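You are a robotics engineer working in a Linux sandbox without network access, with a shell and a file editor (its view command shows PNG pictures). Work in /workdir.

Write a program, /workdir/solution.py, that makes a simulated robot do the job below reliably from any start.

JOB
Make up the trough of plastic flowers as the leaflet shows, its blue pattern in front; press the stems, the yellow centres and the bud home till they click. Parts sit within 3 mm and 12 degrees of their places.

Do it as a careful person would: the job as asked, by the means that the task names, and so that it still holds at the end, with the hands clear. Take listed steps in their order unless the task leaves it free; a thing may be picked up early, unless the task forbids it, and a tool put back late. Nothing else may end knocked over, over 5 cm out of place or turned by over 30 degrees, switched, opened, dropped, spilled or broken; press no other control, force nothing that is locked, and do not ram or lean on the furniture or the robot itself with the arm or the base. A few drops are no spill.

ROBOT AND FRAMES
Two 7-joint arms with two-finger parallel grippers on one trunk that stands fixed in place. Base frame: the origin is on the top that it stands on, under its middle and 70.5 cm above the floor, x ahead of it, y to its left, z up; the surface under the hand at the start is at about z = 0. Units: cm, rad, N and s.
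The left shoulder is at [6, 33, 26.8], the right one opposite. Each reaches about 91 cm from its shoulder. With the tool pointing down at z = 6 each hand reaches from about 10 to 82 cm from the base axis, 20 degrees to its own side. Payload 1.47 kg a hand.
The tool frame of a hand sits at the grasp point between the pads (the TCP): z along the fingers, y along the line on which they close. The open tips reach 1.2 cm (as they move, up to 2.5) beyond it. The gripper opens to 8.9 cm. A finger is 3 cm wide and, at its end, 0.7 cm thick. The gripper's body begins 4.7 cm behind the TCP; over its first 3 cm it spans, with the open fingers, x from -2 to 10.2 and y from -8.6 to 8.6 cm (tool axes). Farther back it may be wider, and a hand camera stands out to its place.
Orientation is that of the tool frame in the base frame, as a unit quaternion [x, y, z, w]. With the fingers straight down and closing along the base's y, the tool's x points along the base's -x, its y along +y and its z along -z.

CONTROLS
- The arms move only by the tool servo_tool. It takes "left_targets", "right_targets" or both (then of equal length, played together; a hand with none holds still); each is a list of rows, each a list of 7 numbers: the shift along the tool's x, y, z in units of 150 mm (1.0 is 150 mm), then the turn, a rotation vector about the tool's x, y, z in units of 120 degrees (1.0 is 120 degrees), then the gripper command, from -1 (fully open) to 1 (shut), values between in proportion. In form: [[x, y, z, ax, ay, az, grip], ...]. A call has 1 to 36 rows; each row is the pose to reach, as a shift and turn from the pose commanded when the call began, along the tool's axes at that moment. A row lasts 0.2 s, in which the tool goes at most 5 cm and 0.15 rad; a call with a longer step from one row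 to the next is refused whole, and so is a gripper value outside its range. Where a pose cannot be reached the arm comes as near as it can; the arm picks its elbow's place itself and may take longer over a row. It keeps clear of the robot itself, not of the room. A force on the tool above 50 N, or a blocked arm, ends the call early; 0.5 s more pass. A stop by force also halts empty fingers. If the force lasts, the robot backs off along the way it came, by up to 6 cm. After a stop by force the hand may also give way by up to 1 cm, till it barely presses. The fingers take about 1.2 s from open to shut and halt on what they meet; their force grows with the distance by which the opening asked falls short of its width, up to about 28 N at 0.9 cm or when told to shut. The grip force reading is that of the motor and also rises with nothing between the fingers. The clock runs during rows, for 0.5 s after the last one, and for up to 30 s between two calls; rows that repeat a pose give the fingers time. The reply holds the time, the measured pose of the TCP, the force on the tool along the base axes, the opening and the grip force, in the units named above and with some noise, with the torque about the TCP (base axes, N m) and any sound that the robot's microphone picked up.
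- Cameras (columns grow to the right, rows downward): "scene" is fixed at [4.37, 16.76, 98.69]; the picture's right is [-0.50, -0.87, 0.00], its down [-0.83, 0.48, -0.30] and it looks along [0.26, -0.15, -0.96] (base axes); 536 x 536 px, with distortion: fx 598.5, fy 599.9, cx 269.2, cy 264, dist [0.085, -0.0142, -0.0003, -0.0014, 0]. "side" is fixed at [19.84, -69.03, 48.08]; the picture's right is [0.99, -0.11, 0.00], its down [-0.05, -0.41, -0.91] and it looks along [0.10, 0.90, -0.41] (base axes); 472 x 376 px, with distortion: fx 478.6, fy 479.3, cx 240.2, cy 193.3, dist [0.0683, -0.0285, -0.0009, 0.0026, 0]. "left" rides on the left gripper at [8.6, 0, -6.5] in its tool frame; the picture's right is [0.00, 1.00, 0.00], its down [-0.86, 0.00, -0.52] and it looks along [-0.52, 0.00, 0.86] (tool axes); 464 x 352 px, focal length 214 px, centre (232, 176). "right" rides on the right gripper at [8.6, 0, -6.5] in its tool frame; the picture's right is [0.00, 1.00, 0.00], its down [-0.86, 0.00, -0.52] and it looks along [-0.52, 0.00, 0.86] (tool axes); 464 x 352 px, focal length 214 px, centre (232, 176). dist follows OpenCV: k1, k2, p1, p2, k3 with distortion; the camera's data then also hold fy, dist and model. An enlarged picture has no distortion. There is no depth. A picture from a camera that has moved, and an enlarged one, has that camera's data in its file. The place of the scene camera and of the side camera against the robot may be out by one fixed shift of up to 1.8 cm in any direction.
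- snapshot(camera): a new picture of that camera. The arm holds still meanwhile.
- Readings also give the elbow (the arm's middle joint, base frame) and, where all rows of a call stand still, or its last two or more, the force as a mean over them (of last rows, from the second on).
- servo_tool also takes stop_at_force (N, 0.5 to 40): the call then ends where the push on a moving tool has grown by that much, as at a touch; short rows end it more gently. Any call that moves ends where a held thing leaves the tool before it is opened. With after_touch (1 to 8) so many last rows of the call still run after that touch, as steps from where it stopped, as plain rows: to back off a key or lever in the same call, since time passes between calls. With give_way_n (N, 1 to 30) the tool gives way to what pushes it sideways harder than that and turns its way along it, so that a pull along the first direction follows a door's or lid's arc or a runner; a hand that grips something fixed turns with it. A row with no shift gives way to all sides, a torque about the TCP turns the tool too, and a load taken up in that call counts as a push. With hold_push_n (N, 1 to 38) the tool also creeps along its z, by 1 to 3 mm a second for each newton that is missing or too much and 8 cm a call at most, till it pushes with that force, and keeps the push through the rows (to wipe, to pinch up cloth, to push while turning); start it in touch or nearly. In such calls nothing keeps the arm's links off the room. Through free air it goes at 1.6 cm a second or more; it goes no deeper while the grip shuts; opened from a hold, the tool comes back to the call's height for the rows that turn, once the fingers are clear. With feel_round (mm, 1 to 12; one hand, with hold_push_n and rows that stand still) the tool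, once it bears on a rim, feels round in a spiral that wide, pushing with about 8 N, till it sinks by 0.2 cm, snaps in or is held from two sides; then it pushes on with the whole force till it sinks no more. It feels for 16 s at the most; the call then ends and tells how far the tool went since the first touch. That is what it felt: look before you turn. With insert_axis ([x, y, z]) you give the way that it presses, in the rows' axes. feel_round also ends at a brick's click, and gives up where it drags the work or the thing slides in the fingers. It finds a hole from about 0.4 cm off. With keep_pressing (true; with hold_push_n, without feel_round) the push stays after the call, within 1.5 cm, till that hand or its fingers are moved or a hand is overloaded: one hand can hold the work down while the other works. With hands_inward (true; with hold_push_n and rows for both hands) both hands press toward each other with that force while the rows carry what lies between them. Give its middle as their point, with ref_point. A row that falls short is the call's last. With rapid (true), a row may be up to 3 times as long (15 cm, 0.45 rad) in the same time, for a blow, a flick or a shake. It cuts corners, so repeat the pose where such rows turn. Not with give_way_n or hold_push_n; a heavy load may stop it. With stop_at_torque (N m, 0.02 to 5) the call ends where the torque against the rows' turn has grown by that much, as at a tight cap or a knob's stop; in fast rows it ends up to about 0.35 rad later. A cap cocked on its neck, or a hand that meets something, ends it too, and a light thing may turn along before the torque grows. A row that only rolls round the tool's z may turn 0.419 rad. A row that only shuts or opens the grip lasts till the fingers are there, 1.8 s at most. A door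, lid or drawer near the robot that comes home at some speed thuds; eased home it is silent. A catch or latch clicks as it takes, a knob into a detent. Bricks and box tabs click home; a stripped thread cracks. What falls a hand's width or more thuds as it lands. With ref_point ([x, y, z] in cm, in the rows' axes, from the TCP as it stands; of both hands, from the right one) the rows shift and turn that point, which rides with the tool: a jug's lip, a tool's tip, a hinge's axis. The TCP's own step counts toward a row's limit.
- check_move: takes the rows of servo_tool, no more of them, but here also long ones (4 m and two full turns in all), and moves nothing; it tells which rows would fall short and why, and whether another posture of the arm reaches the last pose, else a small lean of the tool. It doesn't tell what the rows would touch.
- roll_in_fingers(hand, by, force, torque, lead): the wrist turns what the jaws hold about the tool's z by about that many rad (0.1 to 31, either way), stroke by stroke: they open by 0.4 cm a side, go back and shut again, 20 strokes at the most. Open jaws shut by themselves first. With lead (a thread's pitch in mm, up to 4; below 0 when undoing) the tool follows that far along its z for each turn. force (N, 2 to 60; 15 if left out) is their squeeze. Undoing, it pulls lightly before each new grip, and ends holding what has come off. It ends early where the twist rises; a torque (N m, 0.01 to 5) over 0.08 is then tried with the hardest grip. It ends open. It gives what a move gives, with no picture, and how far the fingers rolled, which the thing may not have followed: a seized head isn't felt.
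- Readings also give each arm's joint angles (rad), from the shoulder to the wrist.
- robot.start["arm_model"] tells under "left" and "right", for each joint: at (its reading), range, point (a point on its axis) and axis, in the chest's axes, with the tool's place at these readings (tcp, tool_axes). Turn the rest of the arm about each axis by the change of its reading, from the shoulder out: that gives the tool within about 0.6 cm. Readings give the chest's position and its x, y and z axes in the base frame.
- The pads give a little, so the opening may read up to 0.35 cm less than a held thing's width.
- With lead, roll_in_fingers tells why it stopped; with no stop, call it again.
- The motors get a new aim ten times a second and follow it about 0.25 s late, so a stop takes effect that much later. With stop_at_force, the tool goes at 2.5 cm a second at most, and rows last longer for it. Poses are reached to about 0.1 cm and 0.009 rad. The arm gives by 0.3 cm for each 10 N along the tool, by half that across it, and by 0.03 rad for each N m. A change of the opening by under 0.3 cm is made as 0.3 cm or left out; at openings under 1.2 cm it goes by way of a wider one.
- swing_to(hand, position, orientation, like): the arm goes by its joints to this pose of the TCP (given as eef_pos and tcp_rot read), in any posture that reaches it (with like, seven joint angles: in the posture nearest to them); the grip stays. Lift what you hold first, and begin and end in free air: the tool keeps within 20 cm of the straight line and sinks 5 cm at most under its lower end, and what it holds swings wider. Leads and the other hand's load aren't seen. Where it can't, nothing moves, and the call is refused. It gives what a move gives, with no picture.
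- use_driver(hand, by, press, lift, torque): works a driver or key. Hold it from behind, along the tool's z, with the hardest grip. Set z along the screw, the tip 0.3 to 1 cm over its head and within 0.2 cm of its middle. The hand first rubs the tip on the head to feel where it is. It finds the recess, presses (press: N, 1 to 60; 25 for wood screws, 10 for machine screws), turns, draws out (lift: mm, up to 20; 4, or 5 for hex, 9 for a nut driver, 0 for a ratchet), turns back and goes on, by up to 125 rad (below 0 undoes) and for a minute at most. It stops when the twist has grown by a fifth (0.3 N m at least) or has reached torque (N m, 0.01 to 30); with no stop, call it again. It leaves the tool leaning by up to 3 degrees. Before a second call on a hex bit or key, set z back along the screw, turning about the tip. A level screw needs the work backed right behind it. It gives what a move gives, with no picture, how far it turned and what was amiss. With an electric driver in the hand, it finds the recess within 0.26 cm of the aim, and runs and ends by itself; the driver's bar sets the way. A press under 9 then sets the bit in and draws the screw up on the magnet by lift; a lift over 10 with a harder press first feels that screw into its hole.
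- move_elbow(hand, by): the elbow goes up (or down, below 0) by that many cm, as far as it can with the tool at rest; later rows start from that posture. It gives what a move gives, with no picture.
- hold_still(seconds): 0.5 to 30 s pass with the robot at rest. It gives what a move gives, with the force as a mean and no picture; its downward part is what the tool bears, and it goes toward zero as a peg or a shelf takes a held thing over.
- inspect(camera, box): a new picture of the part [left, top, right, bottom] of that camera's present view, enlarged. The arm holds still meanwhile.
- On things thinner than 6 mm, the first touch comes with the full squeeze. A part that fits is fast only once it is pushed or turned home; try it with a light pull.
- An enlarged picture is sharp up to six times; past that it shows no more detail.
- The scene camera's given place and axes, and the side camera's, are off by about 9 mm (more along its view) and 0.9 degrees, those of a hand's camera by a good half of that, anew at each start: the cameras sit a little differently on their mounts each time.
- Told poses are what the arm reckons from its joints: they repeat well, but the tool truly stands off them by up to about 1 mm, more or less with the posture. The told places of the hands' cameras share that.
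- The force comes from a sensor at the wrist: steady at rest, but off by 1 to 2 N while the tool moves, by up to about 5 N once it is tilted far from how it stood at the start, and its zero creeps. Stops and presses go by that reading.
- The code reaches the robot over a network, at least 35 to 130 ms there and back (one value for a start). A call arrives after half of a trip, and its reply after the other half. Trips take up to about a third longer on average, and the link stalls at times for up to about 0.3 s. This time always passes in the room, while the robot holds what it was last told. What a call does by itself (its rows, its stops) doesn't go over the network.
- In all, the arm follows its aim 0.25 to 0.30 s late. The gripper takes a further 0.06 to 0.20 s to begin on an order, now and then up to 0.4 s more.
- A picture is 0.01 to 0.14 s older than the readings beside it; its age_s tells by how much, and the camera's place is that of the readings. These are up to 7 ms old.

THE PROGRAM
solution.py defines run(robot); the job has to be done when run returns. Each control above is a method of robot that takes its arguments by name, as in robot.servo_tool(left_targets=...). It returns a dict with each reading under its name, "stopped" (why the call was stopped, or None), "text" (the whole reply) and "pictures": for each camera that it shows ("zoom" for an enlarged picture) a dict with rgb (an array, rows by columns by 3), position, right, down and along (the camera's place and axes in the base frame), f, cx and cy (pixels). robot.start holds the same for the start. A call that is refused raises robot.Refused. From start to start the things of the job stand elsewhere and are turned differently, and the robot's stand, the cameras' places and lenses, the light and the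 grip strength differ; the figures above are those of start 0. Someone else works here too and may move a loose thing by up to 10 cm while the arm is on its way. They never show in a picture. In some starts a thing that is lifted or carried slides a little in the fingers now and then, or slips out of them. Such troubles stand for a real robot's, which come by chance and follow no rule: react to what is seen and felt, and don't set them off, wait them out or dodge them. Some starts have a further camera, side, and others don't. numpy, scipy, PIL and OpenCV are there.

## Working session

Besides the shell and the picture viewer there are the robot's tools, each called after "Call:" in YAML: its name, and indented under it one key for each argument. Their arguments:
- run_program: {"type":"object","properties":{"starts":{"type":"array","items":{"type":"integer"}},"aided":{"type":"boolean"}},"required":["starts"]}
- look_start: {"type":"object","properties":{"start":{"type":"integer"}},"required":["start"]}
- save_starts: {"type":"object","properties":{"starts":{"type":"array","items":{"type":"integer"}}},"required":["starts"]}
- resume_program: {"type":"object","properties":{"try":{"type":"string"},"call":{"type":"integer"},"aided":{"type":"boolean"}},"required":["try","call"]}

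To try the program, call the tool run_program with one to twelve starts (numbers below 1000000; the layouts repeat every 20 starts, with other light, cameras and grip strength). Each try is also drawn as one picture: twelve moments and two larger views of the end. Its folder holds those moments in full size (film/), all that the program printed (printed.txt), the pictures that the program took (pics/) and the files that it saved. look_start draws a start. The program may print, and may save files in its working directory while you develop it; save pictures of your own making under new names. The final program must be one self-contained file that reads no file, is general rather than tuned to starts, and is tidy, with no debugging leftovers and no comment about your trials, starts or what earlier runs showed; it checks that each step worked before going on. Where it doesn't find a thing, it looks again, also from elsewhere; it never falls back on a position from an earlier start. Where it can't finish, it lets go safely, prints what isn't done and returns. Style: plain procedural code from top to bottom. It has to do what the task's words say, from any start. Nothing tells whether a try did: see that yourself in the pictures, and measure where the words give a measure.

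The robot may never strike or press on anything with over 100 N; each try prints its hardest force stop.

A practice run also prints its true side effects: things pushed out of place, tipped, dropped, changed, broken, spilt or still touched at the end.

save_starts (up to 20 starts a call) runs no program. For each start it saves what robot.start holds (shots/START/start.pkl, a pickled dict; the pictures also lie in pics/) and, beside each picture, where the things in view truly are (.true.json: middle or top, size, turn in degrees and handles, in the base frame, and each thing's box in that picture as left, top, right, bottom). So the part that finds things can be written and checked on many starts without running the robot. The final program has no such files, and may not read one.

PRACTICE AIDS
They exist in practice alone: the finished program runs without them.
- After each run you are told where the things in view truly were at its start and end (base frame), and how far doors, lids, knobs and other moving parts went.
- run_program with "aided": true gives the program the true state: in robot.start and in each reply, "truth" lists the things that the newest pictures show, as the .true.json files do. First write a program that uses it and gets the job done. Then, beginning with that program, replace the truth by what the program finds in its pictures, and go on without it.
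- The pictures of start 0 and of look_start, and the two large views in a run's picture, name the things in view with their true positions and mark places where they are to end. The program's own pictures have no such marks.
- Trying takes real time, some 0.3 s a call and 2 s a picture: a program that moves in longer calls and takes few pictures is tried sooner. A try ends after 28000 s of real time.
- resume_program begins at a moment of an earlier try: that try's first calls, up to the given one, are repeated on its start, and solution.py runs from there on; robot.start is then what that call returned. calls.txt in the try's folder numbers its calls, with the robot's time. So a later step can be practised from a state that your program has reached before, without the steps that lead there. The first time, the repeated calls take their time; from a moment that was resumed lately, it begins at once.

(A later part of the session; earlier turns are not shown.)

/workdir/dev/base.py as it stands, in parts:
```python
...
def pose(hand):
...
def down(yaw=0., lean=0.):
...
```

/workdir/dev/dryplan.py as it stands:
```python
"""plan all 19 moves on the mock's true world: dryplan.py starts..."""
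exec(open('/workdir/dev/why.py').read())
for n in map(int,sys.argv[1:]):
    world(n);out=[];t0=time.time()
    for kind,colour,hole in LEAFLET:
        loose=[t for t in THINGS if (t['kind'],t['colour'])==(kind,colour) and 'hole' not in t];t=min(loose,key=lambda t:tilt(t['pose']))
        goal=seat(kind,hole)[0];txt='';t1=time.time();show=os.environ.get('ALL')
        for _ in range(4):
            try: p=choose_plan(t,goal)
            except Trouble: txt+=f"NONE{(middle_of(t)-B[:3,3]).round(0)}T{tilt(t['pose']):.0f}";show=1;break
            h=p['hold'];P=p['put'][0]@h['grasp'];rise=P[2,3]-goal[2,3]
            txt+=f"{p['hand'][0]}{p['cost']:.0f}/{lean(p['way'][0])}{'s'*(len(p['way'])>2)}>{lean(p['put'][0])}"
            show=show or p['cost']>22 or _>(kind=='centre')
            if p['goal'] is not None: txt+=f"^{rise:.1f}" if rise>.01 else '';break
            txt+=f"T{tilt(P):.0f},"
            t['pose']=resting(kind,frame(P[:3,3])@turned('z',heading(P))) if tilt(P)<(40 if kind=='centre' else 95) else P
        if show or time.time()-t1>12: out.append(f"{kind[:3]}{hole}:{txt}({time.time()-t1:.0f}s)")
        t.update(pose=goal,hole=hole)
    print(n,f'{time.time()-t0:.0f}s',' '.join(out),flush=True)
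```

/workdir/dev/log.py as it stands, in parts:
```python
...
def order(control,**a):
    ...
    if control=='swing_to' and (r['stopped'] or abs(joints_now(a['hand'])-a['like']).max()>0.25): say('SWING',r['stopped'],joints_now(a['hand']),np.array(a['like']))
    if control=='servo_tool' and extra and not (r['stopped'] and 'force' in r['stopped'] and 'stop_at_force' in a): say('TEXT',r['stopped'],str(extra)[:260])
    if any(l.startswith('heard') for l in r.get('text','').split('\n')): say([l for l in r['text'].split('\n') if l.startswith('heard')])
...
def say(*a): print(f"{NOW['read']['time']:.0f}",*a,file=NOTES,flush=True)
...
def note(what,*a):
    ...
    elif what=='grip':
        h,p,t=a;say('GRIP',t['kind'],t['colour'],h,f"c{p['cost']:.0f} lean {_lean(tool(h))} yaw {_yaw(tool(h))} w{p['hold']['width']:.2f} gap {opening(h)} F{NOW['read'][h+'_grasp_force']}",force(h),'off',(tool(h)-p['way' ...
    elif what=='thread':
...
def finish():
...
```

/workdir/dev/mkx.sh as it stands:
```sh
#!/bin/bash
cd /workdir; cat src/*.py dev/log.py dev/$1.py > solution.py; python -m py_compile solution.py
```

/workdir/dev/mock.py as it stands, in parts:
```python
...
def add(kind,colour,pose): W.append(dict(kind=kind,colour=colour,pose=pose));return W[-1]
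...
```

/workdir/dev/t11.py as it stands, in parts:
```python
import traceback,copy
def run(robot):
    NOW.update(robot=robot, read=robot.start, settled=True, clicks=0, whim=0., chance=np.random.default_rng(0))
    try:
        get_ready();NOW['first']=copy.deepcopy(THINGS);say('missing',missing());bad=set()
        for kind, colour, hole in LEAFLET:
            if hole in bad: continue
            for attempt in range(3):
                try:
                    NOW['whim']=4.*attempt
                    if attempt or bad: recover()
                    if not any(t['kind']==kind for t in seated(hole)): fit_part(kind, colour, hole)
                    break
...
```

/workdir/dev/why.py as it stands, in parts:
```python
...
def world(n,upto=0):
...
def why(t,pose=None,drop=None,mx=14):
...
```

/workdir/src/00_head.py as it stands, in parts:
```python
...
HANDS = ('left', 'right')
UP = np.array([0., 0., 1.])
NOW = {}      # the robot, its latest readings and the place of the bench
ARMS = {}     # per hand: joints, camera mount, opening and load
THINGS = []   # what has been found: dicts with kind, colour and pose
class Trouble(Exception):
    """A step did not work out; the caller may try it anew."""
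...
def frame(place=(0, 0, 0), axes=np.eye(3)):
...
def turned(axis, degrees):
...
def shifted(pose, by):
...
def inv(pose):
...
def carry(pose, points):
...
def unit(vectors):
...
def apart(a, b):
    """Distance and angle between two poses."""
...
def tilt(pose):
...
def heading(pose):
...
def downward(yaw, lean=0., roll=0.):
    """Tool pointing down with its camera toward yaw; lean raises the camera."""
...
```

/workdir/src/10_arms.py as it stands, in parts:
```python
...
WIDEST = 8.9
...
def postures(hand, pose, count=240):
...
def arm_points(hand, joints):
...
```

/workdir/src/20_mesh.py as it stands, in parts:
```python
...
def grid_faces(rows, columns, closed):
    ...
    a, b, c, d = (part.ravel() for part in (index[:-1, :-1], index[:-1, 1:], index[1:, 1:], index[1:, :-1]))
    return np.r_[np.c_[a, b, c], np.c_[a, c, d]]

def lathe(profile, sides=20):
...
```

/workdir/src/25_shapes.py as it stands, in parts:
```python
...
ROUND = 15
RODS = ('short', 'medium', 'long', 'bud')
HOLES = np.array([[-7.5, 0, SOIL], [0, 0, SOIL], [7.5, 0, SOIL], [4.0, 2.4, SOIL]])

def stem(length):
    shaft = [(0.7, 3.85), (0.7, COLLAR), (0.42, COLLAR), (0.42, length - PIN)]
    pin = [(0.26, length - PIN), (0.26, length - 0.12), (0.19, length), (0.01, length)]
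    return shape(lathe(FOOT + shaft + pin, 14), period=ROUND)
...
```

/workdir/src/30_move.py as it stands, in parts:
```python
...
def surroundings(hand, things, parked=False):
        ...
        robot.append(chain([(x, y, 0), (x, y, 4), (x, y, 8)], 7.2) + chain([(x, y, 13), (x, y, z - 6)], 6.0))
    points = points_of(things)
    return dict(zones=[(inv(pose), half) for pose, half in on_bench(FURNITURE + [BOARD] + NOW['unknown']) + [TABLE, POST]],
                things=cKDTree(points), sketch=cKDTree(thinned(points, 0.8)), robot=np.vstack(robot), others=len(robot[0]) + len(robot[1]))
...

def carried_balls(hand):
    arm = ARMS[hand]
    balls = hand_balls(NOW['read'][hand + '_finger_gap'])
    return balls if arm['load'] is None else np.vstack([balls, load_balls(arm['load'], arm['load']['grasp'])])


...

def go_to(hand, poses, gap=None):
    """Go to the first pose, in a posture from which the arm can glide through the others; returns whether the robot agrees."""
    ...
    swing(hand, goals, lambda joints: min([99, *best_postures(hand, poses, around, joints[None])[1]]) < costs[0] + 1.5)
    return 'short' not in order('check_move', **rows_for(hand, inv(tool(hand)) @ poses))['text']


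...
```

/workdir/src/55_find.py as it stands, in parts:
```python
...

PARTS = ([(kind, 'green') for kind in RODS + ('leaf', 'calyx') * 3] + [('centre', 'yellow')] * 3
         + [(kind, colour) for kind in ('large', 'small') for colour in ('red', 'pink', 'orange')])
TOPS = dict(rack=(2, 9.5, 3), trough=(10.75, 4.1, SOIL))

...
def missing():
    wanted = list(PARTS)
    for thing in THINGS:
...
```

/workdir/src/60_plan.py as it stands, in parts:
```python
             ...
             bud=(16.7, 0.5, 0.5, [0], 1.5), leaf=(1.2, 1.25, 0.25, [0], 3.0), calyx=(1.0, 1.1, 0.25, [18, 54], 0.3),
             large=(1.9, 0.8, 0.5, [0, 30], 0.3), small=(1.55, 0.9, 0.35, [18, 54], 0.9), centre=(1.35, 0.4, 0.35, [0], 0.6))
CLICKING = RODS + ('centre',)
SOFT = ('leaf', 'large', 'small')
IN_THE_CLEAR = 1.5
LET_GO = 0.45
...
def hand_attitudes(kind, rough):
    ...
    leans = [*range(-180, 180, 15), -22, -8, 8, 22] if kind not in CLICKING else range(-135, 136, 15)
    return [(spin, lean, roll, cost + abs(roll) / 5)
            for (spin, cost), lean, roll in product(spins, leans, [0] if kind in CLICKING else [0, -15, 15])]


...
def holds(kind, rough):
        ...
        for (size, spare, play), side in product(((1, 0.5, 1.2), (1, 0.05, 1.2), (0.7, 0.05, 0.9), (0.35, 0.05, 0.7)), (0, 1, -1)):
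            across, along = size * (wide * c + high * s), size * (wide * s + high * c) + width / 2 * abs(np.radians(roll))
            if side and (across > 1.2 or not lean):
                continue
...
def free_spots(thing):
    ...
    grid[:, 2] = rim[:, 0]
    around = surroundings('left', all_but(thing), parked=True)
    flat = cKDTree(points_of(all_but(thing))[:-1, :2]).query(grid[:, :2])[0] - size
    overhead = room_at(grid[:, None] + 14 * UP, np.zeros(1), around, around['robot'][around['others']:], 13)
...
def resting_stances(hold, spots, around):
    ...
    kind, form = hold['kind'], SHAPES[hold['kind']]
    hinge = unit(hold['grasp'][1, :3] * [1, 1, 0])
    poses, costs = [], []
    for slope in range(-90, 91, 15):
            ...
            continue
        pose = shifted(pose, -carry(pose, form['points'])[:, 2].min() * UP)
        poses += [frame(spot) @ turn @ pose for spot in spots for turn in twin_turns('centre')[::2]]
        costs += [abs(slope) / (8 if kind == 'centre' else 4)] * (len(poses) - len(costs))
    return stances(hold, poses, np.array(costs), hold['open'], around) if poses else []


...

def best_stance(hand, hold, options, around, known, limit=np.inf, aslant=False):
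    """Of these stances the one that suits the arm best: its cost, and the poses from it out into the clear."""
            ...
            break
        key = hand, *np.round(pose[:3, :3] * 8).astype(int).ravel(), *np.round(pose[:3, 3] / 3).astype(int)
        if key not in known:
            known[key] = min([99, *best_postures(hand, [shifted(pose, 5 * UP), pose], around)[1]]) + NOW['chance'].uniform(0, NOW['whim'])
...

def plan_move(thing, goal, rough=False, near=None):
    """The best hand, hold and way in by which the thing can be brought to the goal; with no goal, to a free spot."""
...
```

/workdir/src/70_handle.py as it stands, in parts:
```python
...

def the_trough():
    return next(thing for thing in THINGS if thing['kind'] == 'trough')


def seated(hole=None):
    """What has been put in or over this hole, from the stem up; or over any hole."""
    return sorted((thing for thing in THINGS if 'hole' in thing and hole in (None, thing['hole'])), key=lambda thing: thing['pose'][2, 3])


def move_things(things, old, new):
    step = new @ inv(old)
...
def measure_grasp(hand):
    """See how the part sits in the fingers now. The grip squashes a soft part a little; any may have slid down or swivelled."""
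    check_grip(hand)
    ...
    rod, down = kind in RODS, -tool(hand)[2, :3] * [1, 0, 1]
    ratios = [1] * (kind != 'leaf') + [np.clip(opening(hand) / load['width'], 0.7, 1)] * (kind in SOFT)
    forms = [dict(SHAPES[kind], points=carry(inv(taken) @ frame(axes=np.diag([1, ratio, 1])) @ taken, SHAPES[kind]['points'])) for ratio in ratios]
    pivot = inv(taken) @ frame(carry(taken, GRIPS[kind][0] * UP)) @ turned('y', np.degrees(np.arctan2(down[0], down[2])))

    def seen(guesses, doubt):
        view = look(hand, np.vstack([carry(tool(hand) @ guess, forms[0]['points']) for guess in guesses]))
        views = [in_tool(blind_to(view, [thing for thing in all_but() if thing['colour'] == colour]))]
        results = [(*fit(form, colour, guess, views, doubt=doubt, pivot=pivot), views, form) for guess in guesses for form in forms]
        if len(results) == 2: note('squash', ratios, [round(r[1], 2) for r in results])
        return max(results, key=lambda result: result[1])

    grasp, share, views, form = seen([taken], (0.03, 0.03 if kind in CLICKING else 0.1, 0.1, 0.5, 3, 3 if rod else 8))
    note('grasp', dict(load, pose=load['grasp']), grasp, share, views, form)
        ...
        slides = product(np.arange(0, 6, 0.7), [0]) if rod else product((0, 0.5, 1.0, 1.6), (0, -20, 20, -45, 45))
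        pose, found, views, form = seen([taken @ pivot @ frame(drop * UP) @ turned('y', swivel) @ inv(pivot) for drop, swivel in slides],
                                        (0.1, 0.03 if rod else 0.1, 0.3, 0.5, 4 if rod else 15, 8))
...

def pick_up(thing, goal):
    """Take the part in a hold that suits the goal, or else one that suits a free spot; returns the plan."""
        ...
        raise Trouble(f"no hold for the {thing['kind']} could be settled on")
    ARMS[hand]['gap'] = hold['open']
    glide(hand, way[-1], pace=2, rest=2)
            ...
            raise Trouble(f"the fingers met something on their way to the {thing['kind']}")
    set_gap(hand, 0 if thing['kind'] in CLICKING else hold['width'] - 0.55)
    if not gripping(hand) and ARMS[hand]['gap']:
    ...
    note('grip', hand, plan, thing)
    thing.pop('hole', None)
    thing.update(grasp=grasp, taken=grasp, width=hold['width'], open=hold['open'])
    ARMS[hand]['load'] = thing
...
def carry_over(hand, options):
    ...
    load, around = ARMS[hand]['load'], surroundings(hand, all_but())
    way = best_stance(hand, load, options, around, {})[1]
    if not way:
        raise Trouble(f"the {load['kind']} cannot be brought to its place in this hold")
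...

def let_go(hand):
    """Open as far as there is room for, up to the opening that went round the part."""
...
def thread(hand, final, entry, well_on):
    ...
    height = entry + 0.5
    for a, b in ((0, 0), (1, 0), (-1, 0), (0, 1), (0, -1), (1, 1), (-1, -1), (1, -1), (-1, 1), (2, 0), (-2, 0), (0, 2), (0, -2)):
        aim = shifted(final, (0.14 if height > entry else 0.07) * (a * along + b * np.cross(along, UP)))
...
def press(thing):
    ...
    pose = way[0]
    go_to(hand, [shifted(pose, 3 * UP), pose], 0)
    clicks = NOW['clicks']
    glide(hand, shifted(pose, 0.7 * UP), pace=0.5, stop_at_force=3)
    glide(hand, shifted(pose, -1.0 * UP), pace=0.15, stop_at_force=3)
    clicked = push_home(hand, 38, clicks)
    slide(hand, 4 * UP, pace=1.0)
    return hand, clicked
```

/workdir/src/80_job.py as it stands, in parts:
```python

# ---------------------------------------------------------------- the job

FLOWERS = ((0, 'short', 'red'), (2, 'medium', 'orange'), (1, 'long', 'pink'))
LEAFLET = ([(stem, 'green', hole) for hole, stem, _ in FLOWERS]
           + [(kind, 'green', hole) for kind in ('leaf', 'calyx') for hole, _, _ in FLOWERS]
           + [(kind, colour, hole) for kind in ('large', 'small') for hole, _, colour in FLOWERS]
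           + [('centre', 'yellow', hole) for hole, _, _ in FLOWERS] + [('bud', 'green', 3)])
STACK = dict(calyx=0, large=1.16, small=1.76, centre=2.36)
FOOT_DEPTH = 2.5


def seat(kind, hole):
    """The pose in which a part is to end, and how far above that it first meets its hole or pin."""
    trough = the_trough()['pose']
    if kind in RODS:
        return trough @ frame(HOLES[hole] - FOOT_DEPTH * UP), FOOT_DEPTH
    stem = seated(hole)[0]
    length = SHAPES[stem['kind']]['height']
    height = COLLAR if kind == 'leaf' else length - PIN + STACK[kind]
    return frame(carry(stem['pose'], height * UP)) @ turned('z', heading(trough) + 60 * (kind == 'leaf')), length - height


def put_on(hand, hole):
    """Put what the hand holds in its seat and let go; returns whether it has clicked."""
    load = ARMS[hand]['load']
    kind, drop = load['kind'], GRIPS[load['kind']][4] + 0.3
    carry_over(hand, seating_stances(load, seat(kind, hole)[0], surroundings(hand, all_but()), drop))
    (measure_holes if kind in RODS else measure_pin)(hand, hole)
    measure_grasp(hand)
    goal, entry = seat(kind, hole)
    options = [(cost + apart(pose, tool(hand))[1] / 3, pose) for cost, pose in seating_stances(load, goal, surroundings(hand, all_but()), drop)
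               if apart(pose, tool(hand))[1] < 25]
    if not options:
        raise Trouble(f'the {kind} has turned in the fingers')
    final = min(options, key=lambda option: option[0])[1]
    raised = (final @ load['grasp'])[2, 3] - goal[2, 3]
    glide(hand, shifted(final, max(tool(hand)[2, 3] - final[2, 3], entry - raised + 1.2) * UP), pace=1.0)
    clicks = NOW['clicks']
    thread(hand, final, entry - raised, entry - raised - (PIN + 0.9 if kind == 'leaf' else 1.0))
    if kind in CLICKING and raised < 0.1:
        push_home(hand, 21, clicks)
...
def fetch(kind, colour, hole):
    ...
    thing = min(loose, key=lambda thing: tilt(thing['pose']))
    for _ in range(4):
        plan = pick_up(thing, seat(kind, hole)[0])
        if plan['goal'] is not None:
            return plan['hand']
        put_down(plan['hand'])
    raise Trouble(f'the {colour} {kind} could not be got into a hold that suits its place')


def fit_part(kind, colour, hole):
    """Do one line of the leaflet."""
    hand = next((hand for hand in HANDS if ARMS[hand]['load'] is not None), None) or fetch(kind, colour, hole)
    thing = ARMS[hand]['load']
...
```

```bash
cd /workdir; python - <<'E'
def sub(p,*pairs):
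    s=open(p).read()
    for a,b in zip(pairs[::2],pairs[1::2]):
        assert s.count(a)==1,(p,a,s.count(a));s=s.replace(a,b)
    open(p,'w').write(s)
def cut(p,a,b,new):
    s=open(p).read();i=s.index(a);j=s.index(b,i+1) if b else len(s);open(p,'w').write(s[:i]+new+s[j:])
open('dev/ed.py','w').write('''def sub(p,*pairs):
    p='/workdir/'+p;s=open(p).read()
    for a,b in zip(pairs[::2],pairs[1::2]):
        assert s.count(a)==1,(p,a,s.count(a));s=s.replace(a,b)
    open(p,'w').write(s)
def cut(p,a,b,new):
    p='/workdir/'+p;s=open(p).read();i=s.index(a);j=s.index(b,i+1) if b else len(s);open(p,'w').write(s[:i]+new+s[j:])
''')
sub('src/30_move.py','''    points = points_of(things)
    return dict(zones''','''    # The fingers are to stay out of the small cups, whose petals would catch on them.
    lid = np.vstack([lathe([(radius, 1.8)])[0][0] for radius in (0.9, 1.3, 1.7)])
    points = np.vstack([points_of(things), *(carry(thing['pose'], lid) for thing in things if thing['kind'] == 'small' and 'hole' in thing)])
    return dict(zones''',
'''    return balls if arm['load'] is None else np.vstack([balls, load_balls(arm['load'], arm['load']['grasp'])])
''','''    if arm['load'] is None:
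        return balls
    grasp = arm['load']['grasp']
    slid = [[*carry(grasp, -depth * UP), 0.5] for depth in range(1, 4 if arm['load']['kind'] in RODS and tilt(tool(hand) @ grasp) < 30 else 0)]
    return np.vstack([balls, load_balls(arm['load'], grasp), *slid])
''','''def carried_balls(hand):
''','''def carried_balls(hand):
    """The hand with what it holds; a hanging stem gets room to slide down."""
''')
sub('src/20_mesh.py',"    return np.r_[np.c_[a, b, c], np.c_[a, c, d]]","    return np.r_[np.c_[a, b, c], np.c_[a, c, d]]")
sub('src/60_plan.py',"SOFT = ('leaf', 'large', 'small')\n","",
"centre=(1.35, 0.4, 0.35, [0], 0.6))","centre=(1.35, 0.4, 0.35, [0], 0.75))",
'''    return [(spin, lean, roll, cost + abs(roll) / 5)
            for (spin, cost), lean, roll in product(spins, leans, [0] if kind in CLICKING else [0, -15, 15])]
''','''    end_to_end = [(0, 0, 90, 3), (0, 0, -90, 3)] * (kind == 'centre')
    return end_to_end + [(spin, lean, roll, cost + abs(roll) / 5)
                         for (spin, cost), lean, roll in product(spins, leans, [0] if kind in CLICKING else [0, -15, 15])]
''',"width / 2 * abs(np.radians(roll))","width / 4 * abs(np.sin(np.radians(2 * roll)))",
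'''    around = surroundings('left', all_but(thing), parked=True)
    flat = cKDTree(points_of(all_but(thing))''','''    around = surroundings('left', all_but(thing) + still_to_come(), parked=True)
    flat = cKDTree(points_of(all_but(thing))''',
'''    hinge = unit(hold['grasp'][1, :3] * [1, 1, 0])
''','''    hinge = unit(hold['grasp'][int(abs(hold['grasp'][1, 2]) < 0.7), :3] * [1, 1, 0])
''',
'''    return stances(hold, poses, np.array(costs), hold['open'], around) if poses else []
''','''    for rise in (0, 0.3, 0.6) if poses else ():
        found = stances(hold, frame(rise * UP) @ poses, np.array(costs) + 6 * rise, hold['open'], around)
        if found:
            return found
    return []
''',
'''        key = hand, *np.round(pose[:3, :3] * 8).astype(int).ravel(), *np.round(pose[:3, 3] / 3).astype(int)
        if key not in known:''','''        key = roughly(hand, pose)
        if key in NOW['barred']:
            continue
        if key not in known:''',
'''def best_stance(''','''def roughly(hand, pose):
    return hand, *np.round(pose[:3, :3] * 8).astype(int).ravel(), *np.round(pose[:3, 3] / 3).astype(int)


def best_stance(''')
cut('src/60_plan.py','def plan_move(',None,'''def plan_move(thing, goal, rough, others, near=None):
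    """The best hand, hold and way in by which the thing can be brought to the goal; with no goal, to a free spot."""
    arounds = {hand: surroundings(hand, others, parked=True) for hand in HANDS}
    around = dict(arounds['left'], robot=arounds['left']['robot'][arounds['left']['others']:])
    spots = free_spots(thing) if goal is None else None
    best, known = None, {}
    limit = np.inf
    for hold in holds(thing['kind'], rough):
        if hold['cost'] + 4 >= limit:
            break
        takes = taking_stances(hold, thing['pose'], around)
        if near:
            takes = sorted(((cost + min(apart(pose, tool(near))[1] / 10, 4), pose) for cost, pose in takes), key=lambda stance: stance[0])
        puts = None
        for hand in HANDS:
            base = hold['cost'] + (4 if near else 1) * is_parked(hand)
            first, way = best_stance(hand, hold, takes, arounds[hand], known, limit - base - 1.5, aslant=True)
            if not way:
                continue
            if puts is None:
                puts = resting_stances(hold, spots, around) if goal is None else seating_stances(hold, goal, around, GRIPS[hold['kind']][4])
            second, put = best_stance(hand, hold, puts, arounds[hand], known, limit - base - first)
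            if put:
                limit = base + first + second
                best = dict(thing=thing, cost=limit + 15 * (goal is None), hand=hand, hold=hold, way=way, put=put, direct=goal is not None)
    return best


def on_its_side(thing):
    return thing['kind'] == 'centre' and tilt(thing['pose']) > 30


def choose_plan(thing, goal, near=None, others=None):
    """Straight to the goal where there is one and that can be done; else, and for a centre on its side, to a free spot."""
    routes = [(goal, False)] * (goal is not None) + [(None, False), (None, True)]
    for target, rough in routes[-2:] + routes[:-2] if on_its_side(thing) else routes:
        plan = plan_move(thing, target, rough, others or all_but(thing), near)
        if plan:
            return plan
    return None
''')
# leaflet data moves to the shapes section
sub('src/25_shapes.py','''

def stem(length):''','''STEMS = ('short', 'long', 'medium', 'bud')
BLOOMS = ('red', 'pink', 'orange')
# The lines of the leaflet, in its order: kind, colour and hole.
LEAFLET = ([(STEMS[hole], 'green', hole) for hole in (0, 2, 1)]
           + [(kind, 'green', hole) for kind in ('leaf', 'calyx') for hole in (0, 2, 1)]
           + [(kind, BLOOMS[hole], hole) for kind in ('large', 'small') for hole in (0, 2, 1)]
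           + [('centre', 'yellow', hole) for hole in (0, 2, 1)] + [('bud', 'green', 3)])
STACK = dict(calyx=0, large=1.16, small=1.76, centre=2.36)   # heights on the pin
FOOT_DEPTH = 2.5


def stem(length):''',"RODS = ('short', 'medium', 'long', 'bud')","RODS = ('short', 'long', 'medium', 'bud')")
s=open('src/25_shapes.py').read().replace("STEMS = ('short', 'long', 'medium', 'bud')\n","").replace("STEMS[","RODS[").replace("RODS = ('short', 'long', 'medium', 'bud')","RODS = ('short', 'long', 'medium', 'bud')   # in the order of their holes");open('src/25_shapes.py','w').write(s)
sub('src/55_find.py','''PARTS = ([(kind, 'green') for kind in RODS + ('leaf', 'calyx') * 3] + [('centre', 'yellow')] * 3
         + [(kind, colour) for kind in ('large', 'small') for colour in ('red', 'pink', 'orange')])
''','',"wanted = list(PARTS)","wanted = [(kind, colour) for kind, colour, _ in LEAFLET]")
sub('src/70_handle.py','''def the_trough():
    return next(thing for thing in THINGS if thing['kind'] == 'trough')


def seated(hole=None):
    """What has been put in or over this hole, from the stem up; or over any hole."""
    return sorted((thing for thing in THINGS if 'hole' in thing and hole in (None, thing['hole'])), key=lambda thing: thing['pose'][2, 3])


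''','')
open('src/58_places.py','w').write('''

# ---------------------------------------------------------------- the parts' places

def the_trough():
    return next(thing for thing in THINGS if thing['kind'] == 'trough')


def seated(hole=None):
    """What has been put in or over this hole, from the stem up; or over any hole."""
    return sorted((thing for thing in THINGS if 'hole' in thing and hole in (None, thing['hole'])), key=lambda thing: thing['pose'][2, 3])


def in_place(kind, hole):
    return next((thing for thing in seated(hole) if thing['kind'] == kind), None)


def loose_parts():
    return [thing for thing in all_but() if 'hole' not in thing and thing['kind'] not in TOPS]


def seat(kind, hole):
    """The pose in which a part is to end, and how far above that it first meets its hole or pin."""
    trough = the_trough()['pose']
    stem = trough @ frame(HOLES[hole] - FOOT_DEPTH * UP)
    if kind in RODS:
        return stem, FOOT_DEPTH
    stem = seated(hole)[0]['pose'] if seated(hole) else stem
    length = SHAPES[RODS[hole]]['height']
    height = COLLAR if kind == 'leaf' else length - PIN + STACK[kind]
    return frame(carry(stem, height * UP)) @ turned('z', heading(trough) + 60 * (kind == 'leaf')), length - height


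def still_to_come(lines=LEAFLET):
    """The parts of these lines that are not in the trough yet, as they will stand there."""
    return [dict(kind=kind, colour=colour, pose=seat(kind, hole)[0]) for kind, colour, hole in lines if not in_place(kind, hole)]
''')
sub('src/70_handle.py','''    ratios = [1] * (kind != 'leaf') + [np.clip(opening(hand) / load['width'], 0.7, 1)] * (kind in SOFT)
    forms = [dict(SHAPES[kind], points=carry(inv(taken) @ frame(axes=np.diag([1, ratio, 1])) @ taken, SHAPES[kind]['points'])) for ratio in ratios]
''','''    squash = np.clip(opening(hand) / load['width'], 0.7, 1) if kind == 'leaf' else 1
    form = dict(SHAPES[kind], points=carry(inv(taken) @ frame(axes=np.diag([1, squash, 1])) @ taken, SHAPES[kind]['points']))
''',"forms[0]['points']","form['points']",
'''        results = [(*fit(form, colour, guess, views, doubt=doubt, pivot=pivot), views, form) for guess in guesses for form in forms]
        if len(results) == 2: note('squash', ratios, [round(r[1], 2) for r in results])
''','''        results = [(*fit(form, colour, guess, views, doubt=doubt, pivot=pivot), views) for guess in guesses]
''',"grasp, share, views, form = seen","grasp, share, views = seen","pose, found, views, form = seen","pose, found, views = seen",
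"The grip squashes a soft part a little; any may","The grip squashes a leaf a little; any part may")
cut('src/70_handle.py','def pick_up(','    ARMS[hand][\'gap\'] = hold','''def hover(hand, poses, gap=None):
    """Go to the first of the poses that lead to a stance. A stance that the robot then declines is barred from later plans."""
    reached = go_to(hand, poses, gap)
    if not reached:
        NOW['barred'].add(roughly(hand, poses[-1]))
    return reached


def pick_up(plan, goal):
    """Take a part as planned, or as a close look at it shows to be better; returns the plan that was followed."""
    thing, near = plan['thing'], None
    for _ in range(6):
        hand, hold, (pose, *way) = plan['hand'], plan['hold'], plan['way']
        if (hand == near and apart(tool(hand), way[-1])[1] < 35 and can_glide(hand, way[-1:], surroundings(hand, all_but()), 0.6)
                and in_reach(hand, [*way[::-1], pose])):
            break
        near = hand if hover(hand, [*way[::-1], pose], hold['open']) else None
        if near:
            examine(hand, thing)
        plan = choose_plan(thing, goal, near)
        if not plan:
            raise Trouble(f"there is no hold for the {thing['colour']} {thing['kind']}")
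    else:
        raise Trouble(f"no hold for the {thing['kind']} could be settled on")
''')
sub('src/70_handle.py','''    set_gap(hand, 0 if thing['kind'] in CLICKING''','''    if apart(tool(hand), pose)[0] > 0.4:
        NOW['barred'].add(roughly(hand, pose))
        raise Trouble(f"the {hand} hand fell short of the {thing['kind']}")
    set_gap(hand, 0 if thing['kind'] in CLICKING''',
'''    thing.pop('hole', None)
    thing.update(grasp=grasp, taken=grasp,''','''    thing.update(grasp=grasp, taken=grasp, handy=False,''')
cut('src/70_handle.py',"    way = best_stance(hand, load, options, around, {})[1]\n",'def let_go','''    for _ in range(4):
        way = best_stance(hand, load, options, around, {})[1]
        if not way:
            break
        poses = [shifted(way[0], rise * UP) for rise in np.arange(0, way[1][2, 3] - way[0][2, 3] + 4.1)]
        if hover(hand, [poses[hand_room(poses, carried_balls(hand), around, IN_THE_CLEAR).argmax()], *way[::-1]]):
            return way[0]
    raise Trouble(f"the {load['kind']} cannot be brought to its place in this hold")


''')
sub('src/70_handle.py',"(0, 1), (0, -1), (1, 1), (-1, -1), (1, -1), (-1, 1), (2, 0), (-2, 0), (0, 2), (0, -2)):","(0, 1), (0, -1), (2, 0), (-2, 0)):",
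"    go_to(hand, [shifted(pose, 3 * UP), pose], 0)\n","""    if not hover(hand, [shifted(pose, 3 * UP), pose], 0):
        raise Trouble(f"the {hand} hand cannot get on top of the {thing['kind']}")
""")
sub('src/30_move.py',"""    return 'short' not in order('check_move', **rows_for(hand, inv(tool(hand)) @ poses))['text']
""","""    return in_reach(hand, poses)
""","def go_to(",'''def in_reach(hand, poses):
    """Whether the robot says that it can glide through these poses."""
    return 'fall short' not in order('check_move', **rows_for(hand, inv(tool(hand)) @ poses))['text']


def go_to(''')
open('src/80_job.py','w').write('''

# ---------------------------------------------------------------- the job

def holding_hand():
    return next((hand for hand in HANDS if ARMS[hand]['load'] is not None), None)


def put_on(hand, hole):
    """Put what the hand holds in its seat and let go."""
    load = ARMS[hand]['load']
    kind, drop = load['kind'], GRIPS[load['kind']][4] + 0.3
    carry_over(hand, seating_stances(load, seat(kind, hole)[0], surroundings(hand, all_but()), drop))
    (measure_holes if kind in RODS else measure_pin)(hand, hole)
    measure_grasp(hand)
    goal, entry = seat(kind, hole)
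    options = [(cost + apart(pose, tool(hand))[1] / 3, pose) for cost, pose in seating_stances(load, goal, surroundings(hand, all_but()), drop)
               if apart(pose, tool(hand))[1] < 25]
    if not options:
        raise Trouble(f'the {kind} has turned in the fingers')
    final = min(options, key=lambda option: option[0])[1]
    raised = (final @ load['grasp'])[2, 3] - goal[2, 3]
    glide(hand, shifted(final, max(tool(hand)[2, 3] - final[2, 3], entry - raised + 1.2) * UP), pace=1.0)
    clicks = NOW['clicks']
    thread(hand, final, entry - raised, entry - raised - (PIN + 0.9 if kind == 'leaf' else 1.0))
    if kind in CLICKING and raised < 0.1:
        push_home(hand, 21, clicks)
    let_go(hand)
    load.update(hole=hole, pose=goal, clicked=NOW['clicks'] > clicks)
    rise_clear(hand)


def fetch(kind, colour, hole):
    """Get such a part into a hold that suits its seat; returns the hand. A part that lies high is in the way, and goes first."""
    goal = seat(kind, hole)[0]
    parts = [thing for thing in loose_parts() if (thing['kind'], thing['colour']) == (kind, colour)]
    for _ in range(5):
        plans = [plan for plan in (choose_plan(thing, goal) for thing in parts) if plan]
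        if not plans:
            raise Trouble(f'no {colour} {kind} is in sight and within reach')
        plan = pick_up(min(plans, key=lambda plan: plan['cost'] - 4 * middle_of(plan['thing'])[2]), goal)
        if plan['direct']:
            return plan['hand']
        put_down(plan['hand'])
        parts = [plan['thing']]
    raise Trouble(f'the {colour} {kind} could not be got into a hold that suits its place')


def bring_out(thing):
    """Stand a centre up, or move a part that the flowers would put out of reach, while there is room to do so."""
    turn = max(k for k, line in enumerate(LEAFLET) if line[0] == thing['kind'])
    gone = [kind for kind, _, _ in LEAFLET[:turn] if kind != thing['kind']]
    for _ in range(4):
        then = [other for other in all_but(thing) if 'hole' in other or other['kind'] not in gone] + still_to_come(LEAFLET[:turn])
        thing['handy'] = thing.get('handy') or not on_its_side(thing) and bool(choose_plan(thing, None, others=then))
        plan = None if thing['handy'] else choose_plan(thing, None)
        if not plan:
            return
        hand = pick_up(plan, None)['hand']
        put_down(hand)
        examine(hand, thing)


def fit_part(kind, colour, hole):
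    """Do one line of the leaflet, or what is left of it, and see that the part sits as it should."""
    if not in_place(kind, hole):
        put_on(holding_hand() or fetch(kind, colour, hole), hole)
    thing = in_place(kind, hole)
    if kind in CLICKING and not thing['clicked']:
        press(thing)
    hand = min(HANDS, key=is_parked)
    if kind not in ('small', 'bud'):
        examine(hand, thing)
    else:
        note('examine', thing, thing['pose'], 0, look_round(hand, points_of([thing])[:-1], None, [thing]))
    note('seat', thing, seat(kind, hole)[0])
    if kind in CLICKING and not thing['clicked']:
        raise Trouble(f'the {kind} has not clicked home')


def take_stock():
    """Look over the whole bench anew: drop what is no longer where it was, and search for what is missing."""
    views = []
    for hand in HANDS[::-1]:
        places = go_to_lookouts(hand)
        if ARMS[hand]['load'] is None:
            set_gap(hand, WIDEST)
        for x, y in places:
            glide(hand, lookout(hand, x, y))
            views.append(look(hand, half_of_bench(hand, x), 0))
    note('trough', *(lambda pose, score: (pose[:3, 3], heading(pose), score))(*find_trough(views, points_of(seated()))), the_trough()['pose'][:3, 3])
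    for thing in loose_parts():
        blind, others = without(views, thing['colour'], thing)
        share = fit(SHAPES[thing['kind']], thing['colour'], thing['pose'], blind, others, doubt=(0.1, 0.1, 0.1, 3, 3, 3), reaches=(0.3, 0.2))[1]
        if share < 0.35:
            note('gone', thing['kind'], thing['colour'], share)
            forget(thing)
    known = len(THINGS)
    find_rods(views)
    find_parts(views)
    note('found', [(thing['kind'], thing['colour'], middle_of(thing), round(tilt(thing['pose']))) for thing in THINGS[known:]], missing())


def recover(line, failures):
    """Get clear after a setback. A part that is wanted stays in the hand for a second try."""
    for hand in HANDS:
        if ARMS[hand]['load'] is not None and not gripping(hand):
            forget(ARMS[hand]['load'])
            ARMS[hand]['load'] = None
        rise_clear(hand)
        load = ARMS[hand]['load']
        if load is not None and load['kind'] not in RODS and (failures % 2 == 0 or (load['kind'], load['colour']) != line[:2]):
            put_down(hand)
    if missing() or failures > 1:
        take_stock()


def do_line(line):
    """Try a line of the leaflet till it is done, or has failed too often; returns which."""
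    for failures in range(7):
        NOW['whim'] = 2. * max(failures - 1, 0)
        try:
            if failures:
                recover(line, failures)
            if failures < 3 and not holding_hand():
                for thing in loose_parts():
                    if thing['kind'] not in RODS + line[:1]:
                        bring_out(thing)
            fit_part(*line)
            return True
        except Trouble as trouble:
            note('TROUBLE', trouble)
            print(f'{line[1]} {line[0]}: {trouble}')
    return False
''')
sub('src/70_handle.py',"    clicked = push_home(hand, 38, clicks)\n    slide(hand, 4 * UP, pace=1.0)\n    return hand, clicked\n","    thing['clicked'] = push_home(hand, 38, clicks)\n    slide(hand, 4 * UP, pace=1.0)\n")
sub('dev/log.py',"'seat' if p['goal'] is not None else 'stage'","'seat' if p['direct'] else 'stage'","if control=='servo_tool' and extra and not","extra=[l for l in extra if 'hardest' not in l and 'so far' not in l]\n    if control=='check_move' and 'short' in r['text']: say('CHECK',r['text'][:200],tool(list(a)[0][:-8])[:3,3])\n    if control=='swing_to': NOW['swings']=NOW.get('swings',0)+1\n    if control=='servo_tool' and extra and not")
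open('dev/t11.py','w').write('''import traceback,copy
def run(robot):
    NOW.update(robot=robot, read=robot.start, settled=True, clicks=0, whim=0., barred=set(), chance=np.random.default_rng(0))
    try:
        get_ready();NOW['first']=copy.deepcopy(THINGS);say('missing',missing())
        for line in LEAFLET:
            if not do_line(line): break
        for h in HANDS: park(h)
        say('END swings',NOW.get('swings'))
    except Exception: say(traceback.format_exc()[-600:]);print(traceback.format_exc()[-200:])
    finally: finish()
''')
sub('dev/why.py',"whim=0,","whim=0,barred=set(),")
open('dev/dryplan.py','w').write('''"""plan all 19 moves on the mock's true world: dryplan.py starts..."""
exec(open('/workdir/dev/why.py').read())
note=lambda *a:0
def pick_up(p,goal):
    global txt,last
    last=p;h=p['hold'];P=p['put'][0]@h['grasp'];p['thing']['handy']=False
    if p['cost']>22+15*(not p['direct']) or not p['direct'] or os.environ.get('ALL'): txt+=f" {p['thing']['kind'][:3]}:{p['hand'][0]}{p['cost']:.0f}/{lean(p['way'][0])}{'s'*(len(p['way'])>2)}>{lean(p['put'][0])}"+('' if p['direct'] else f'T{tilt(P):.0f}')
    return p
def put_down(hand):
    t=last['thing'];P=last['put'][0]@last['hold']['grasp'];t['pose']=resting(t['kind'],frame(P[:3,3])@turned('z',heading(P))) if tilt(P)<(40 if t['kind']=='centre' else 95) else P
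examine=lambda *a:0
for n in map(int,sys.argv[1:]):
    world(n);txt='';t0=time.time()
    for j,(kind,colour,hole) in enumerate(LEAFLET):
        k=len(txt)
        for t in loose_parts():
            if t['kind'] not in RODS+(kind,): bring_out(t)
        try: fetch(kind,colour,hole);t=last['thing']
        except Trouble:
            t=[t for t in loose_parts() if (t['kind'],t['colour'])==(kind,colour)][0];txt+=f" NONE-{kind}{(middle_of(t)-B[:3,3]).round(0)}T{tilt(t['pose']):.0f}"
        if len(txt)>k: txt+=f'@{j}'
        t.update(pose=seat(kind,hole)[0],hole=hole)
    print(n,f'{time.time()-t0:.0f}s',txt,flush=True)
''')
E
export OMP_NUM_THREADS=1 OPENBLAS_NUM_THREADS=1
(python dev/dryplan.py 0 1 2 3 4 > /tmp/dp0.txt 2>&1 &) ; timeout 570 python dev/dryplan.py 5 6 8 9 10 > /tmp/dp1.txt 2>&1; cat /tmp/dp0.txt /tmp/dp1.txt
```

```text
0 57s  cen:r39/30s>30T90 cen:r48/0>0T90 cen:r33/0>60T30 cen:l34/0>60T30 cen:r46/0>0T90 cen:r36/0>0T90 cen:r36/0>0T90 cen:r36/0>0T90@0 cen:r36/0>0T90 cen:r36/0>0T90 cen:r36/0>0T90 cen:r36/0>0T90@1 cen:r36/0>0T90 cen:r35/-15>45T30@2
1 111s  cen:r40/-30s>-30T90 cen:r29/0>60T30 cen:l33/60>-15T15 cen:r44/30s>30T90 cen:l46/0>0T90 cen:l46/0>0T90 cen:l46/0>0T90@0 cen:l46/0>0T90 cen:l43/15>15T90 cen:r40/15>15T90 cen:r39/15>15T90@1 cen:r39/15>15T90 cen:r39/15>15T90 cen:r39/15>15T90 cen:r39/15>15T90@2 cen:r44/15>15T90 cen:r43/15>15T90 cen:r43/15>15T90 cen:r43/15>15T90@3 cen:r43/15>15T90 cen:r42/15>15T90 cen:r42/15>15T90 cen:r42/15>15T90@4 cen:r42/15>15T90 cen:r42/15>15T90 cen:r42/15>15T90 cen:r42/15>15T90 lea:l36/45>45T0@5 cen:l40/0>60T30@6
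5 110s  cen:r40/0>0T90 cen:r42/0>60T30 cen:r45/0>0T90 cen:r36/0>0T90 cen:r35/0>0T90 cen:r35/0>0T90 cen:r40/15s>15T90 cen:r37/15>15T90 cen:r37/15>15T90 cen:r37/15>15T90@0 cen:r35/0>0T90 cen:r35/0>0T90 cen:r35/0>0T90 cen:r35/0>0T90 cen:r37/15>15T90 cen:r37/15>15T90 cen:r37/15>15T90 cen:r37/15>15T90@1 cen:r35/0>0T90 cen:r35/0>0T90 cen:r35/0>0T90 cen:r35/0>0T90 cen:r37/15>15T90 cen:r37/15>15T90 cen:r37/15>15T90 cen:r37/15>15T90@2 cen:r35/0>0T90 cen:r35/0>0T90 cen:r35/0>0T90 cen:r35/0>0T90 cen:r37/15>15T90 cen:r37/15>15T90 cen:r37/15>15T90 cen:r37/15>15T90@3 cen:l32/-15>45T30 cen:r36/0>0T90 cen:r35/45>-15T30@4 lea:r26/45>45@5
6 68s  cen:r43/0>60T30@0 lea:r36/60>45T15@5 NONE-centre[-7.  6.  2.]T90@16 NONE-centre[-13.   7.   1.]T90@17
8 60s  cen:r37/0>0T90 cen:r37/0>0T90 cen:l36/0>60T30 cen:r44/0>0T90 cen:r36/0>0T90 cen:r34/45>-15T30@0 lea:l29/30s>30T0@5 NONE-centre[-13.  18.   1.]T90@17
9 105s  cal:l28/8>8T0 cen:r38/0>0T90 cen:r36/0>0T90 cen:r36/0>0T90 cen:r36/0>0T90 cen:l33/0>60T30 cen:r34/0>60T30@0 cen:r36/0>0T90 cen:r36/0>0T90 cen:r36/0>0T90 cen:r36/0>0T90@1 cen:r36/0>0T90 cen:r36/0>0T90 cen:r36/0>0T90 cen:r36/0>0T90@2 cen:r36/0>0T90 cen:r36/0>0T90 cen:r36/0>0T90 cen:r36/0>0T90@3 cen:r37/15>15T90 cen:l32/45>-15T30@4
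10 69s  cen:l46/0>0T90 cen:l34/0>60T30 cen:r31/45>-15T30@0 lea:l38/60>60T0@5 NONE-centre[-12.  -1.   1.]T90@17
```

```bash
cd /workdir; export OMP_NUM_THREADS=1 OPENBLAS_NUM_THREADS=1; pkill -f dryplan; python - <<'E'
exec(open('dev/ed.py').read())
sub('src/80_job.py','''    """Stand a centre up, or move a part that the flowers would put out of reach, while there is room to do so."""''','''    """Move a part to a free spot while that can be done, if the flowers would put it out of reach."""''',
'''    for _ in range(4):
        then =''','''    for _ in range(2):
        then =''',"thing.get('handy') or not on_its_side(thing) and bool(","thing.get('handy') or bool(")
sub('src/60_plan.py','''def on_its_side(thing):
    return thing['kind'] == 'centre' and tilt(thing['pose']) > 30


''','',"routes[:-2] if on_its_side(thing) else","routes[:-2] if thing['kind'] == 'centre' and tilt(thing['pose']) > 30 else")
E
python dev/w2.py "[(6,0,-7,6),(6,0,-13,7),(8,0,-13,18),(10,0,-12,-1)]"; python - <<'E'
exec(open('/workdir/dev/why.py').read())
for h in holds('centre',True)[:0]: pass
from collections import Counter
print(Counter((round(np.degrees(np.arctan2(h['grasp'][0,2],h['grasp'][2,2]))),round(h['cost'],1)) for h in holds('centre',True) if abs(h['grasp'][1,2])>.5))
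E
```

```text
centre [23.389 23.885  1.605] B [30.5 18. ]
  lean -45 243:9LR
  lean -30 243:8LR
  lean 30 63:8LR
  lean 45 63:8LR
  lean 60 63:8LR
centre [17.466 25.434  0.805] B [30.5 18. ]
  lean -30 44:8
  lean 30 224:8
  lean 45 224:8L
centre [17.445 30.576  0.805] B [30.5 13. ]
  lean -30 295:8R
centre [18.    11.9    0.805] B [30.5 13. ]
  lean -30 92:9R
  lean 30 272:9R
  lean 45 92:9L 272:9R
Counter({(180, 3.0): 2, (180, 3.6): 2, (180, 6.0): 2, (180, 8.8): 2})
```

```bash
cd /workdir; export OMP_NUM_THREADS=1 OPENBLAS_NUM_THREADS=1; python - <<'E'
exec(open('dev/ed.py').read())
sub('src/60_plan.py',"if side and (across > 1.2 or not lean):","if side and (across > 1.2 or not lean and abs(roll) < 90):")
E
python dev/w2.py "[(6,0,-7,6),(6,0,-13,7),(8,0,-13,18),(10,0,-12,-1)]"
(python dev/dryplan.py 0 1 2 3 4 7 11 12 13 14 > /tmp/dp0.txt 2>&1 &) ; (python dev/dryplan.py 5 6 8 9 10 15 16 17 18 19 > /tmp/dp1.txt 2>&1 &); sleep 555; cat /tmp/dp0.txt /tmp/dp1.txt
```

```text
centre [23.389 23.885  1.605] B [30.5 18. ]
  lean -45 243:9LR
  lean -30 243:8LR
  lean 0 153:11LR 333:11LR
  lean 30 63:8LR 333:8R
  lean 45 63:8LR
  lean 60 63:8LR
centre [17.466 25.434  0.805] B [30.5 18. ]
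  lean -30 44:8
  lean 30 134:12l7r2 224:8
  lean 45 224:8L
centre [17.445 30.576  0.805] B [30.5 13. ]
  lean -30 25:6L 295:8R
  lean -15 25:5R
  lean 30 205:6L
  lean 45 205:6L
centre [18.    11.9    0.805] B [30.5 13. ]
  lean -30 92:9R 182:8LR
  lean 30 2:8LR 272:9R
  lean 45 92:9L 272:9R
0 47s  cen:r38/0s>0T90 cen:r30/0>60T30@15 cen:r40/0>60T30@16 cen:r40/-30s>-30T90 cen:r31/0>60T30@17
1 70s  lea:r34/22s>22T0@5 cen:l34/60>-15T15@15 cen:l45/-30>-30T90 cen:r30/0>60T30@16 cen:r46/60s>0T90 cen:r30/0>60T30@17
2 228s  lea:l33/59>60T0@5 NONE-calyx[-12.  12.   1.]T0@8 cen:l32/60>-15T15@15 cen:r36/-15>45T30@16 cen:l37/45>-15T30@17
3 56s  lea:r32/0>0T0@5 cen:r33/0>60T30@15 cen:l30/60>-15T15@16 cen:l37/45>-15T30@17
5 61s  cen:r37/15>0T90@0 lea:r26/45>45@5 cen:r42/0>0T90 cen:l32/45>-15T30@15 cen:r47/0s>0T90 cen:l32/45>-15T30@16 cen:l49/-15s>0T90 cen:l36/0>0T90 cen:l32/45>-15T30@17
6 82s  cen:r43/30s>0T90@0 lea:r36/60>45T15@5 cen:r31/0>60T30@15 cen:r42/0>60T30@16 NONE-centre[-7.  6.  2.]T90@17
8 52s  lea:l29/30s>30T0@5 cen:l40/-15>0T90 cen:r31/0>60T30@15 cen:r41/0>60T30@16 NONE-centre[-13.  18.   1.]T90@17
9 62s  cal:l28/8>8T0@0 cen:r34/0>60T30@15 cen:l34/0>60T30@16 cen:r39/0>0T90 cen:r29/0>60T30@17
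10 74s  lea:l40/60>45T15@5 cen:r37/0>60T30@15 cen:r39/0>0T90 cen:r31/0>60T30@16 cen:l45/0>0T90 cen:r30/0>60T30@17
15 121s  cen:r46/0>0T90@0 lea:r27/-8s>-8T0@5 cal:r34/30>30T0@8 cen:l35/0>0T90 cen:l35/0>0T90 cen:l35/0>0T90 cen:l35/0>0T90 cen:l35/0>0T90 NONE-centre[-2. 16.  2.]T90@15 cen:l35/0>0T90 cen:l35/0>0T90 cen:l35/0>0T90 cen:l35/0>0T90 cen:l35/0>0T90 NONE-centre[-13. -14.   1.]T90@16 cen:l35/0>0T90 cen:l35/0>0T90 cen:l35/0>0T90 cen:l35/0>0T90 cen:l35/0>0T90 NONE-centre[  7. -20.   2.]T90@17
16 77s  lea:r39/60>45T15@5 cal:r30/0>15T15@8 cen:r33/0>60T30@15 cen:r38/45s>-15T30@16 cen:l40/0s>0T90 cen:r31/0>60T30@17
```

```bash
cd /workdir; export OMP_NUM_THREADS=1 OPENBLAS_NUM_THREADS=1; cat /tmp/dp0.txt /tmp/dp1.txt | grep -E "^(4|7|11|12|13|14|17|18|19) "; cat > dev/w4.py <<'E'
exec(open('/workdir/dev/w2.py').read().split('for n,upto')[0])
def blame(hd,P,A):
    Q=postures(hd,P)
    if not len(Q): return 'none'
    r=arm_room(hd,Q,A);q=Q[r.argmax()];p=arm_points(hd,q)[0];rad=ARM_BALLS[:,3];out={}
    out['things']=A['sketch'].query(p)[0]-rad
    rb=A['robot'];d=cdist(p,rb[:,:3])-rb[:,3]-rad[:,None];out['other']=d[:,:A['others']].min(1);out['base']=np.where(ARM_LINK>=4,d[:,A['others']:].min(1),99)
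    for k,(iw,h) in enumerate(A['zones']): out[f'z{k}']=np.linalg.norm(np.maximum(abs(carry(iw,p))-h,0),axis=1)-rad
    w=min(out,key=lambda k:out[k].min());return f"room {r.max():.1f} {w} {out[w].min():.1f} link {ARM_LINK[out[w].argmin()]} q {q.round(2)}"
world(6);t=near(-7,6);A={h:surroundings(h,all_but(t),parked=True) for h in HANDS}
for y in(153,333):
    for hd in HANDS: print(hd,y,blame(hd,shifted(downward(y),[23.4,23.9,3.5]),A[hd]))
world(8);t=near(-13,18);A={h:surroundings(h,all_but(t),parked=True) for h in HANDS}
for y,l in((25,-15),(25,-30),(205,30),(205,45)):
    for hd in HANDS: print(hd,y,l,blame(hd,shifted(downward(y,l),[17.4,30.6,2.5]),A[hd]))
world(2,0);t=near(-12,12)
for rough in(False,True):
  for h in holds('calyx',rough):
    A={h_:surroundings(h_,all_but(t),parked=True) for h_ in HANDS};around=dict(A['left'],robot=A['left']['robot'][A['left']['others']:])
    T=taking_stances(h,t['pose'],around)
    if T:
        for hd in HANDS:
            c,w=best_stance(hd,h,T,A[hd],{},aslant=True);print(rough,hd,h['cost'],lean(T[0][1]),yaw(T[0][1]),round(T[0][0],1),c,len(w),len(resting_stances(h,free_spots(t),around)))
E
python dev/w4.py
```

```text
17 39s  lea:l29/30s>30T0@5 cen:r33/0>60T30@15 cen:r38/0>60T30@16 cen:l43/0s>0T90 cen:r31/0>60T30@17
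left 153 room -3.3 z7 -3.3 link 2 q [-1.28 -0.77  1.42  2.85 -1.99 -0.85 -1.37]
right 153 room 1.2 other 1.2 link 5 q [ 0.37  1.35  1.4   1.6  -1.35  1.4  -0.74]
left 333 room -3.4 z7 -3.4 link 2 q [-1.28 -0.77  1.42  2.86 -1.98 -0.86  1.77]
right 333 room 1.2 other 1.2 link 5 q [ 0.37  1.33  1.38  1.6  -1.33  1.38  2.4 ]
left 25 -15 none
right 25 -15 room 0.5 other 0.5 link 4 q [ 0.75  1.49  1.42  1.03 -1.17  1.55  1.32]
left 25 -30 room -2.2 z0 1.5 link 4 q [-0.89 -0.48  0.99  3.03  0.67  1.06 -0.16]
right 25 -30 none
left 205 30 room -2.7 z0 1.8 link 4 q [-0.94 -0.51  1.05  3.02  0.71  1.08  2.95]
right 205 30 none
left 205 45 room -0.7 z0 -0.7 link 5 q [ 1.49  0.7  -1.45  2.79  0.81  1.41  2.7 ]
right 205 45 none
False left 7.2 30 183 2.3 inf 0 87
False right 7.2 30 183 2.3 inf 0 87
True left 6.2 30 183 2.3 inf 0 87
True right 6.2 30 183 2.3 inf 0 87
```

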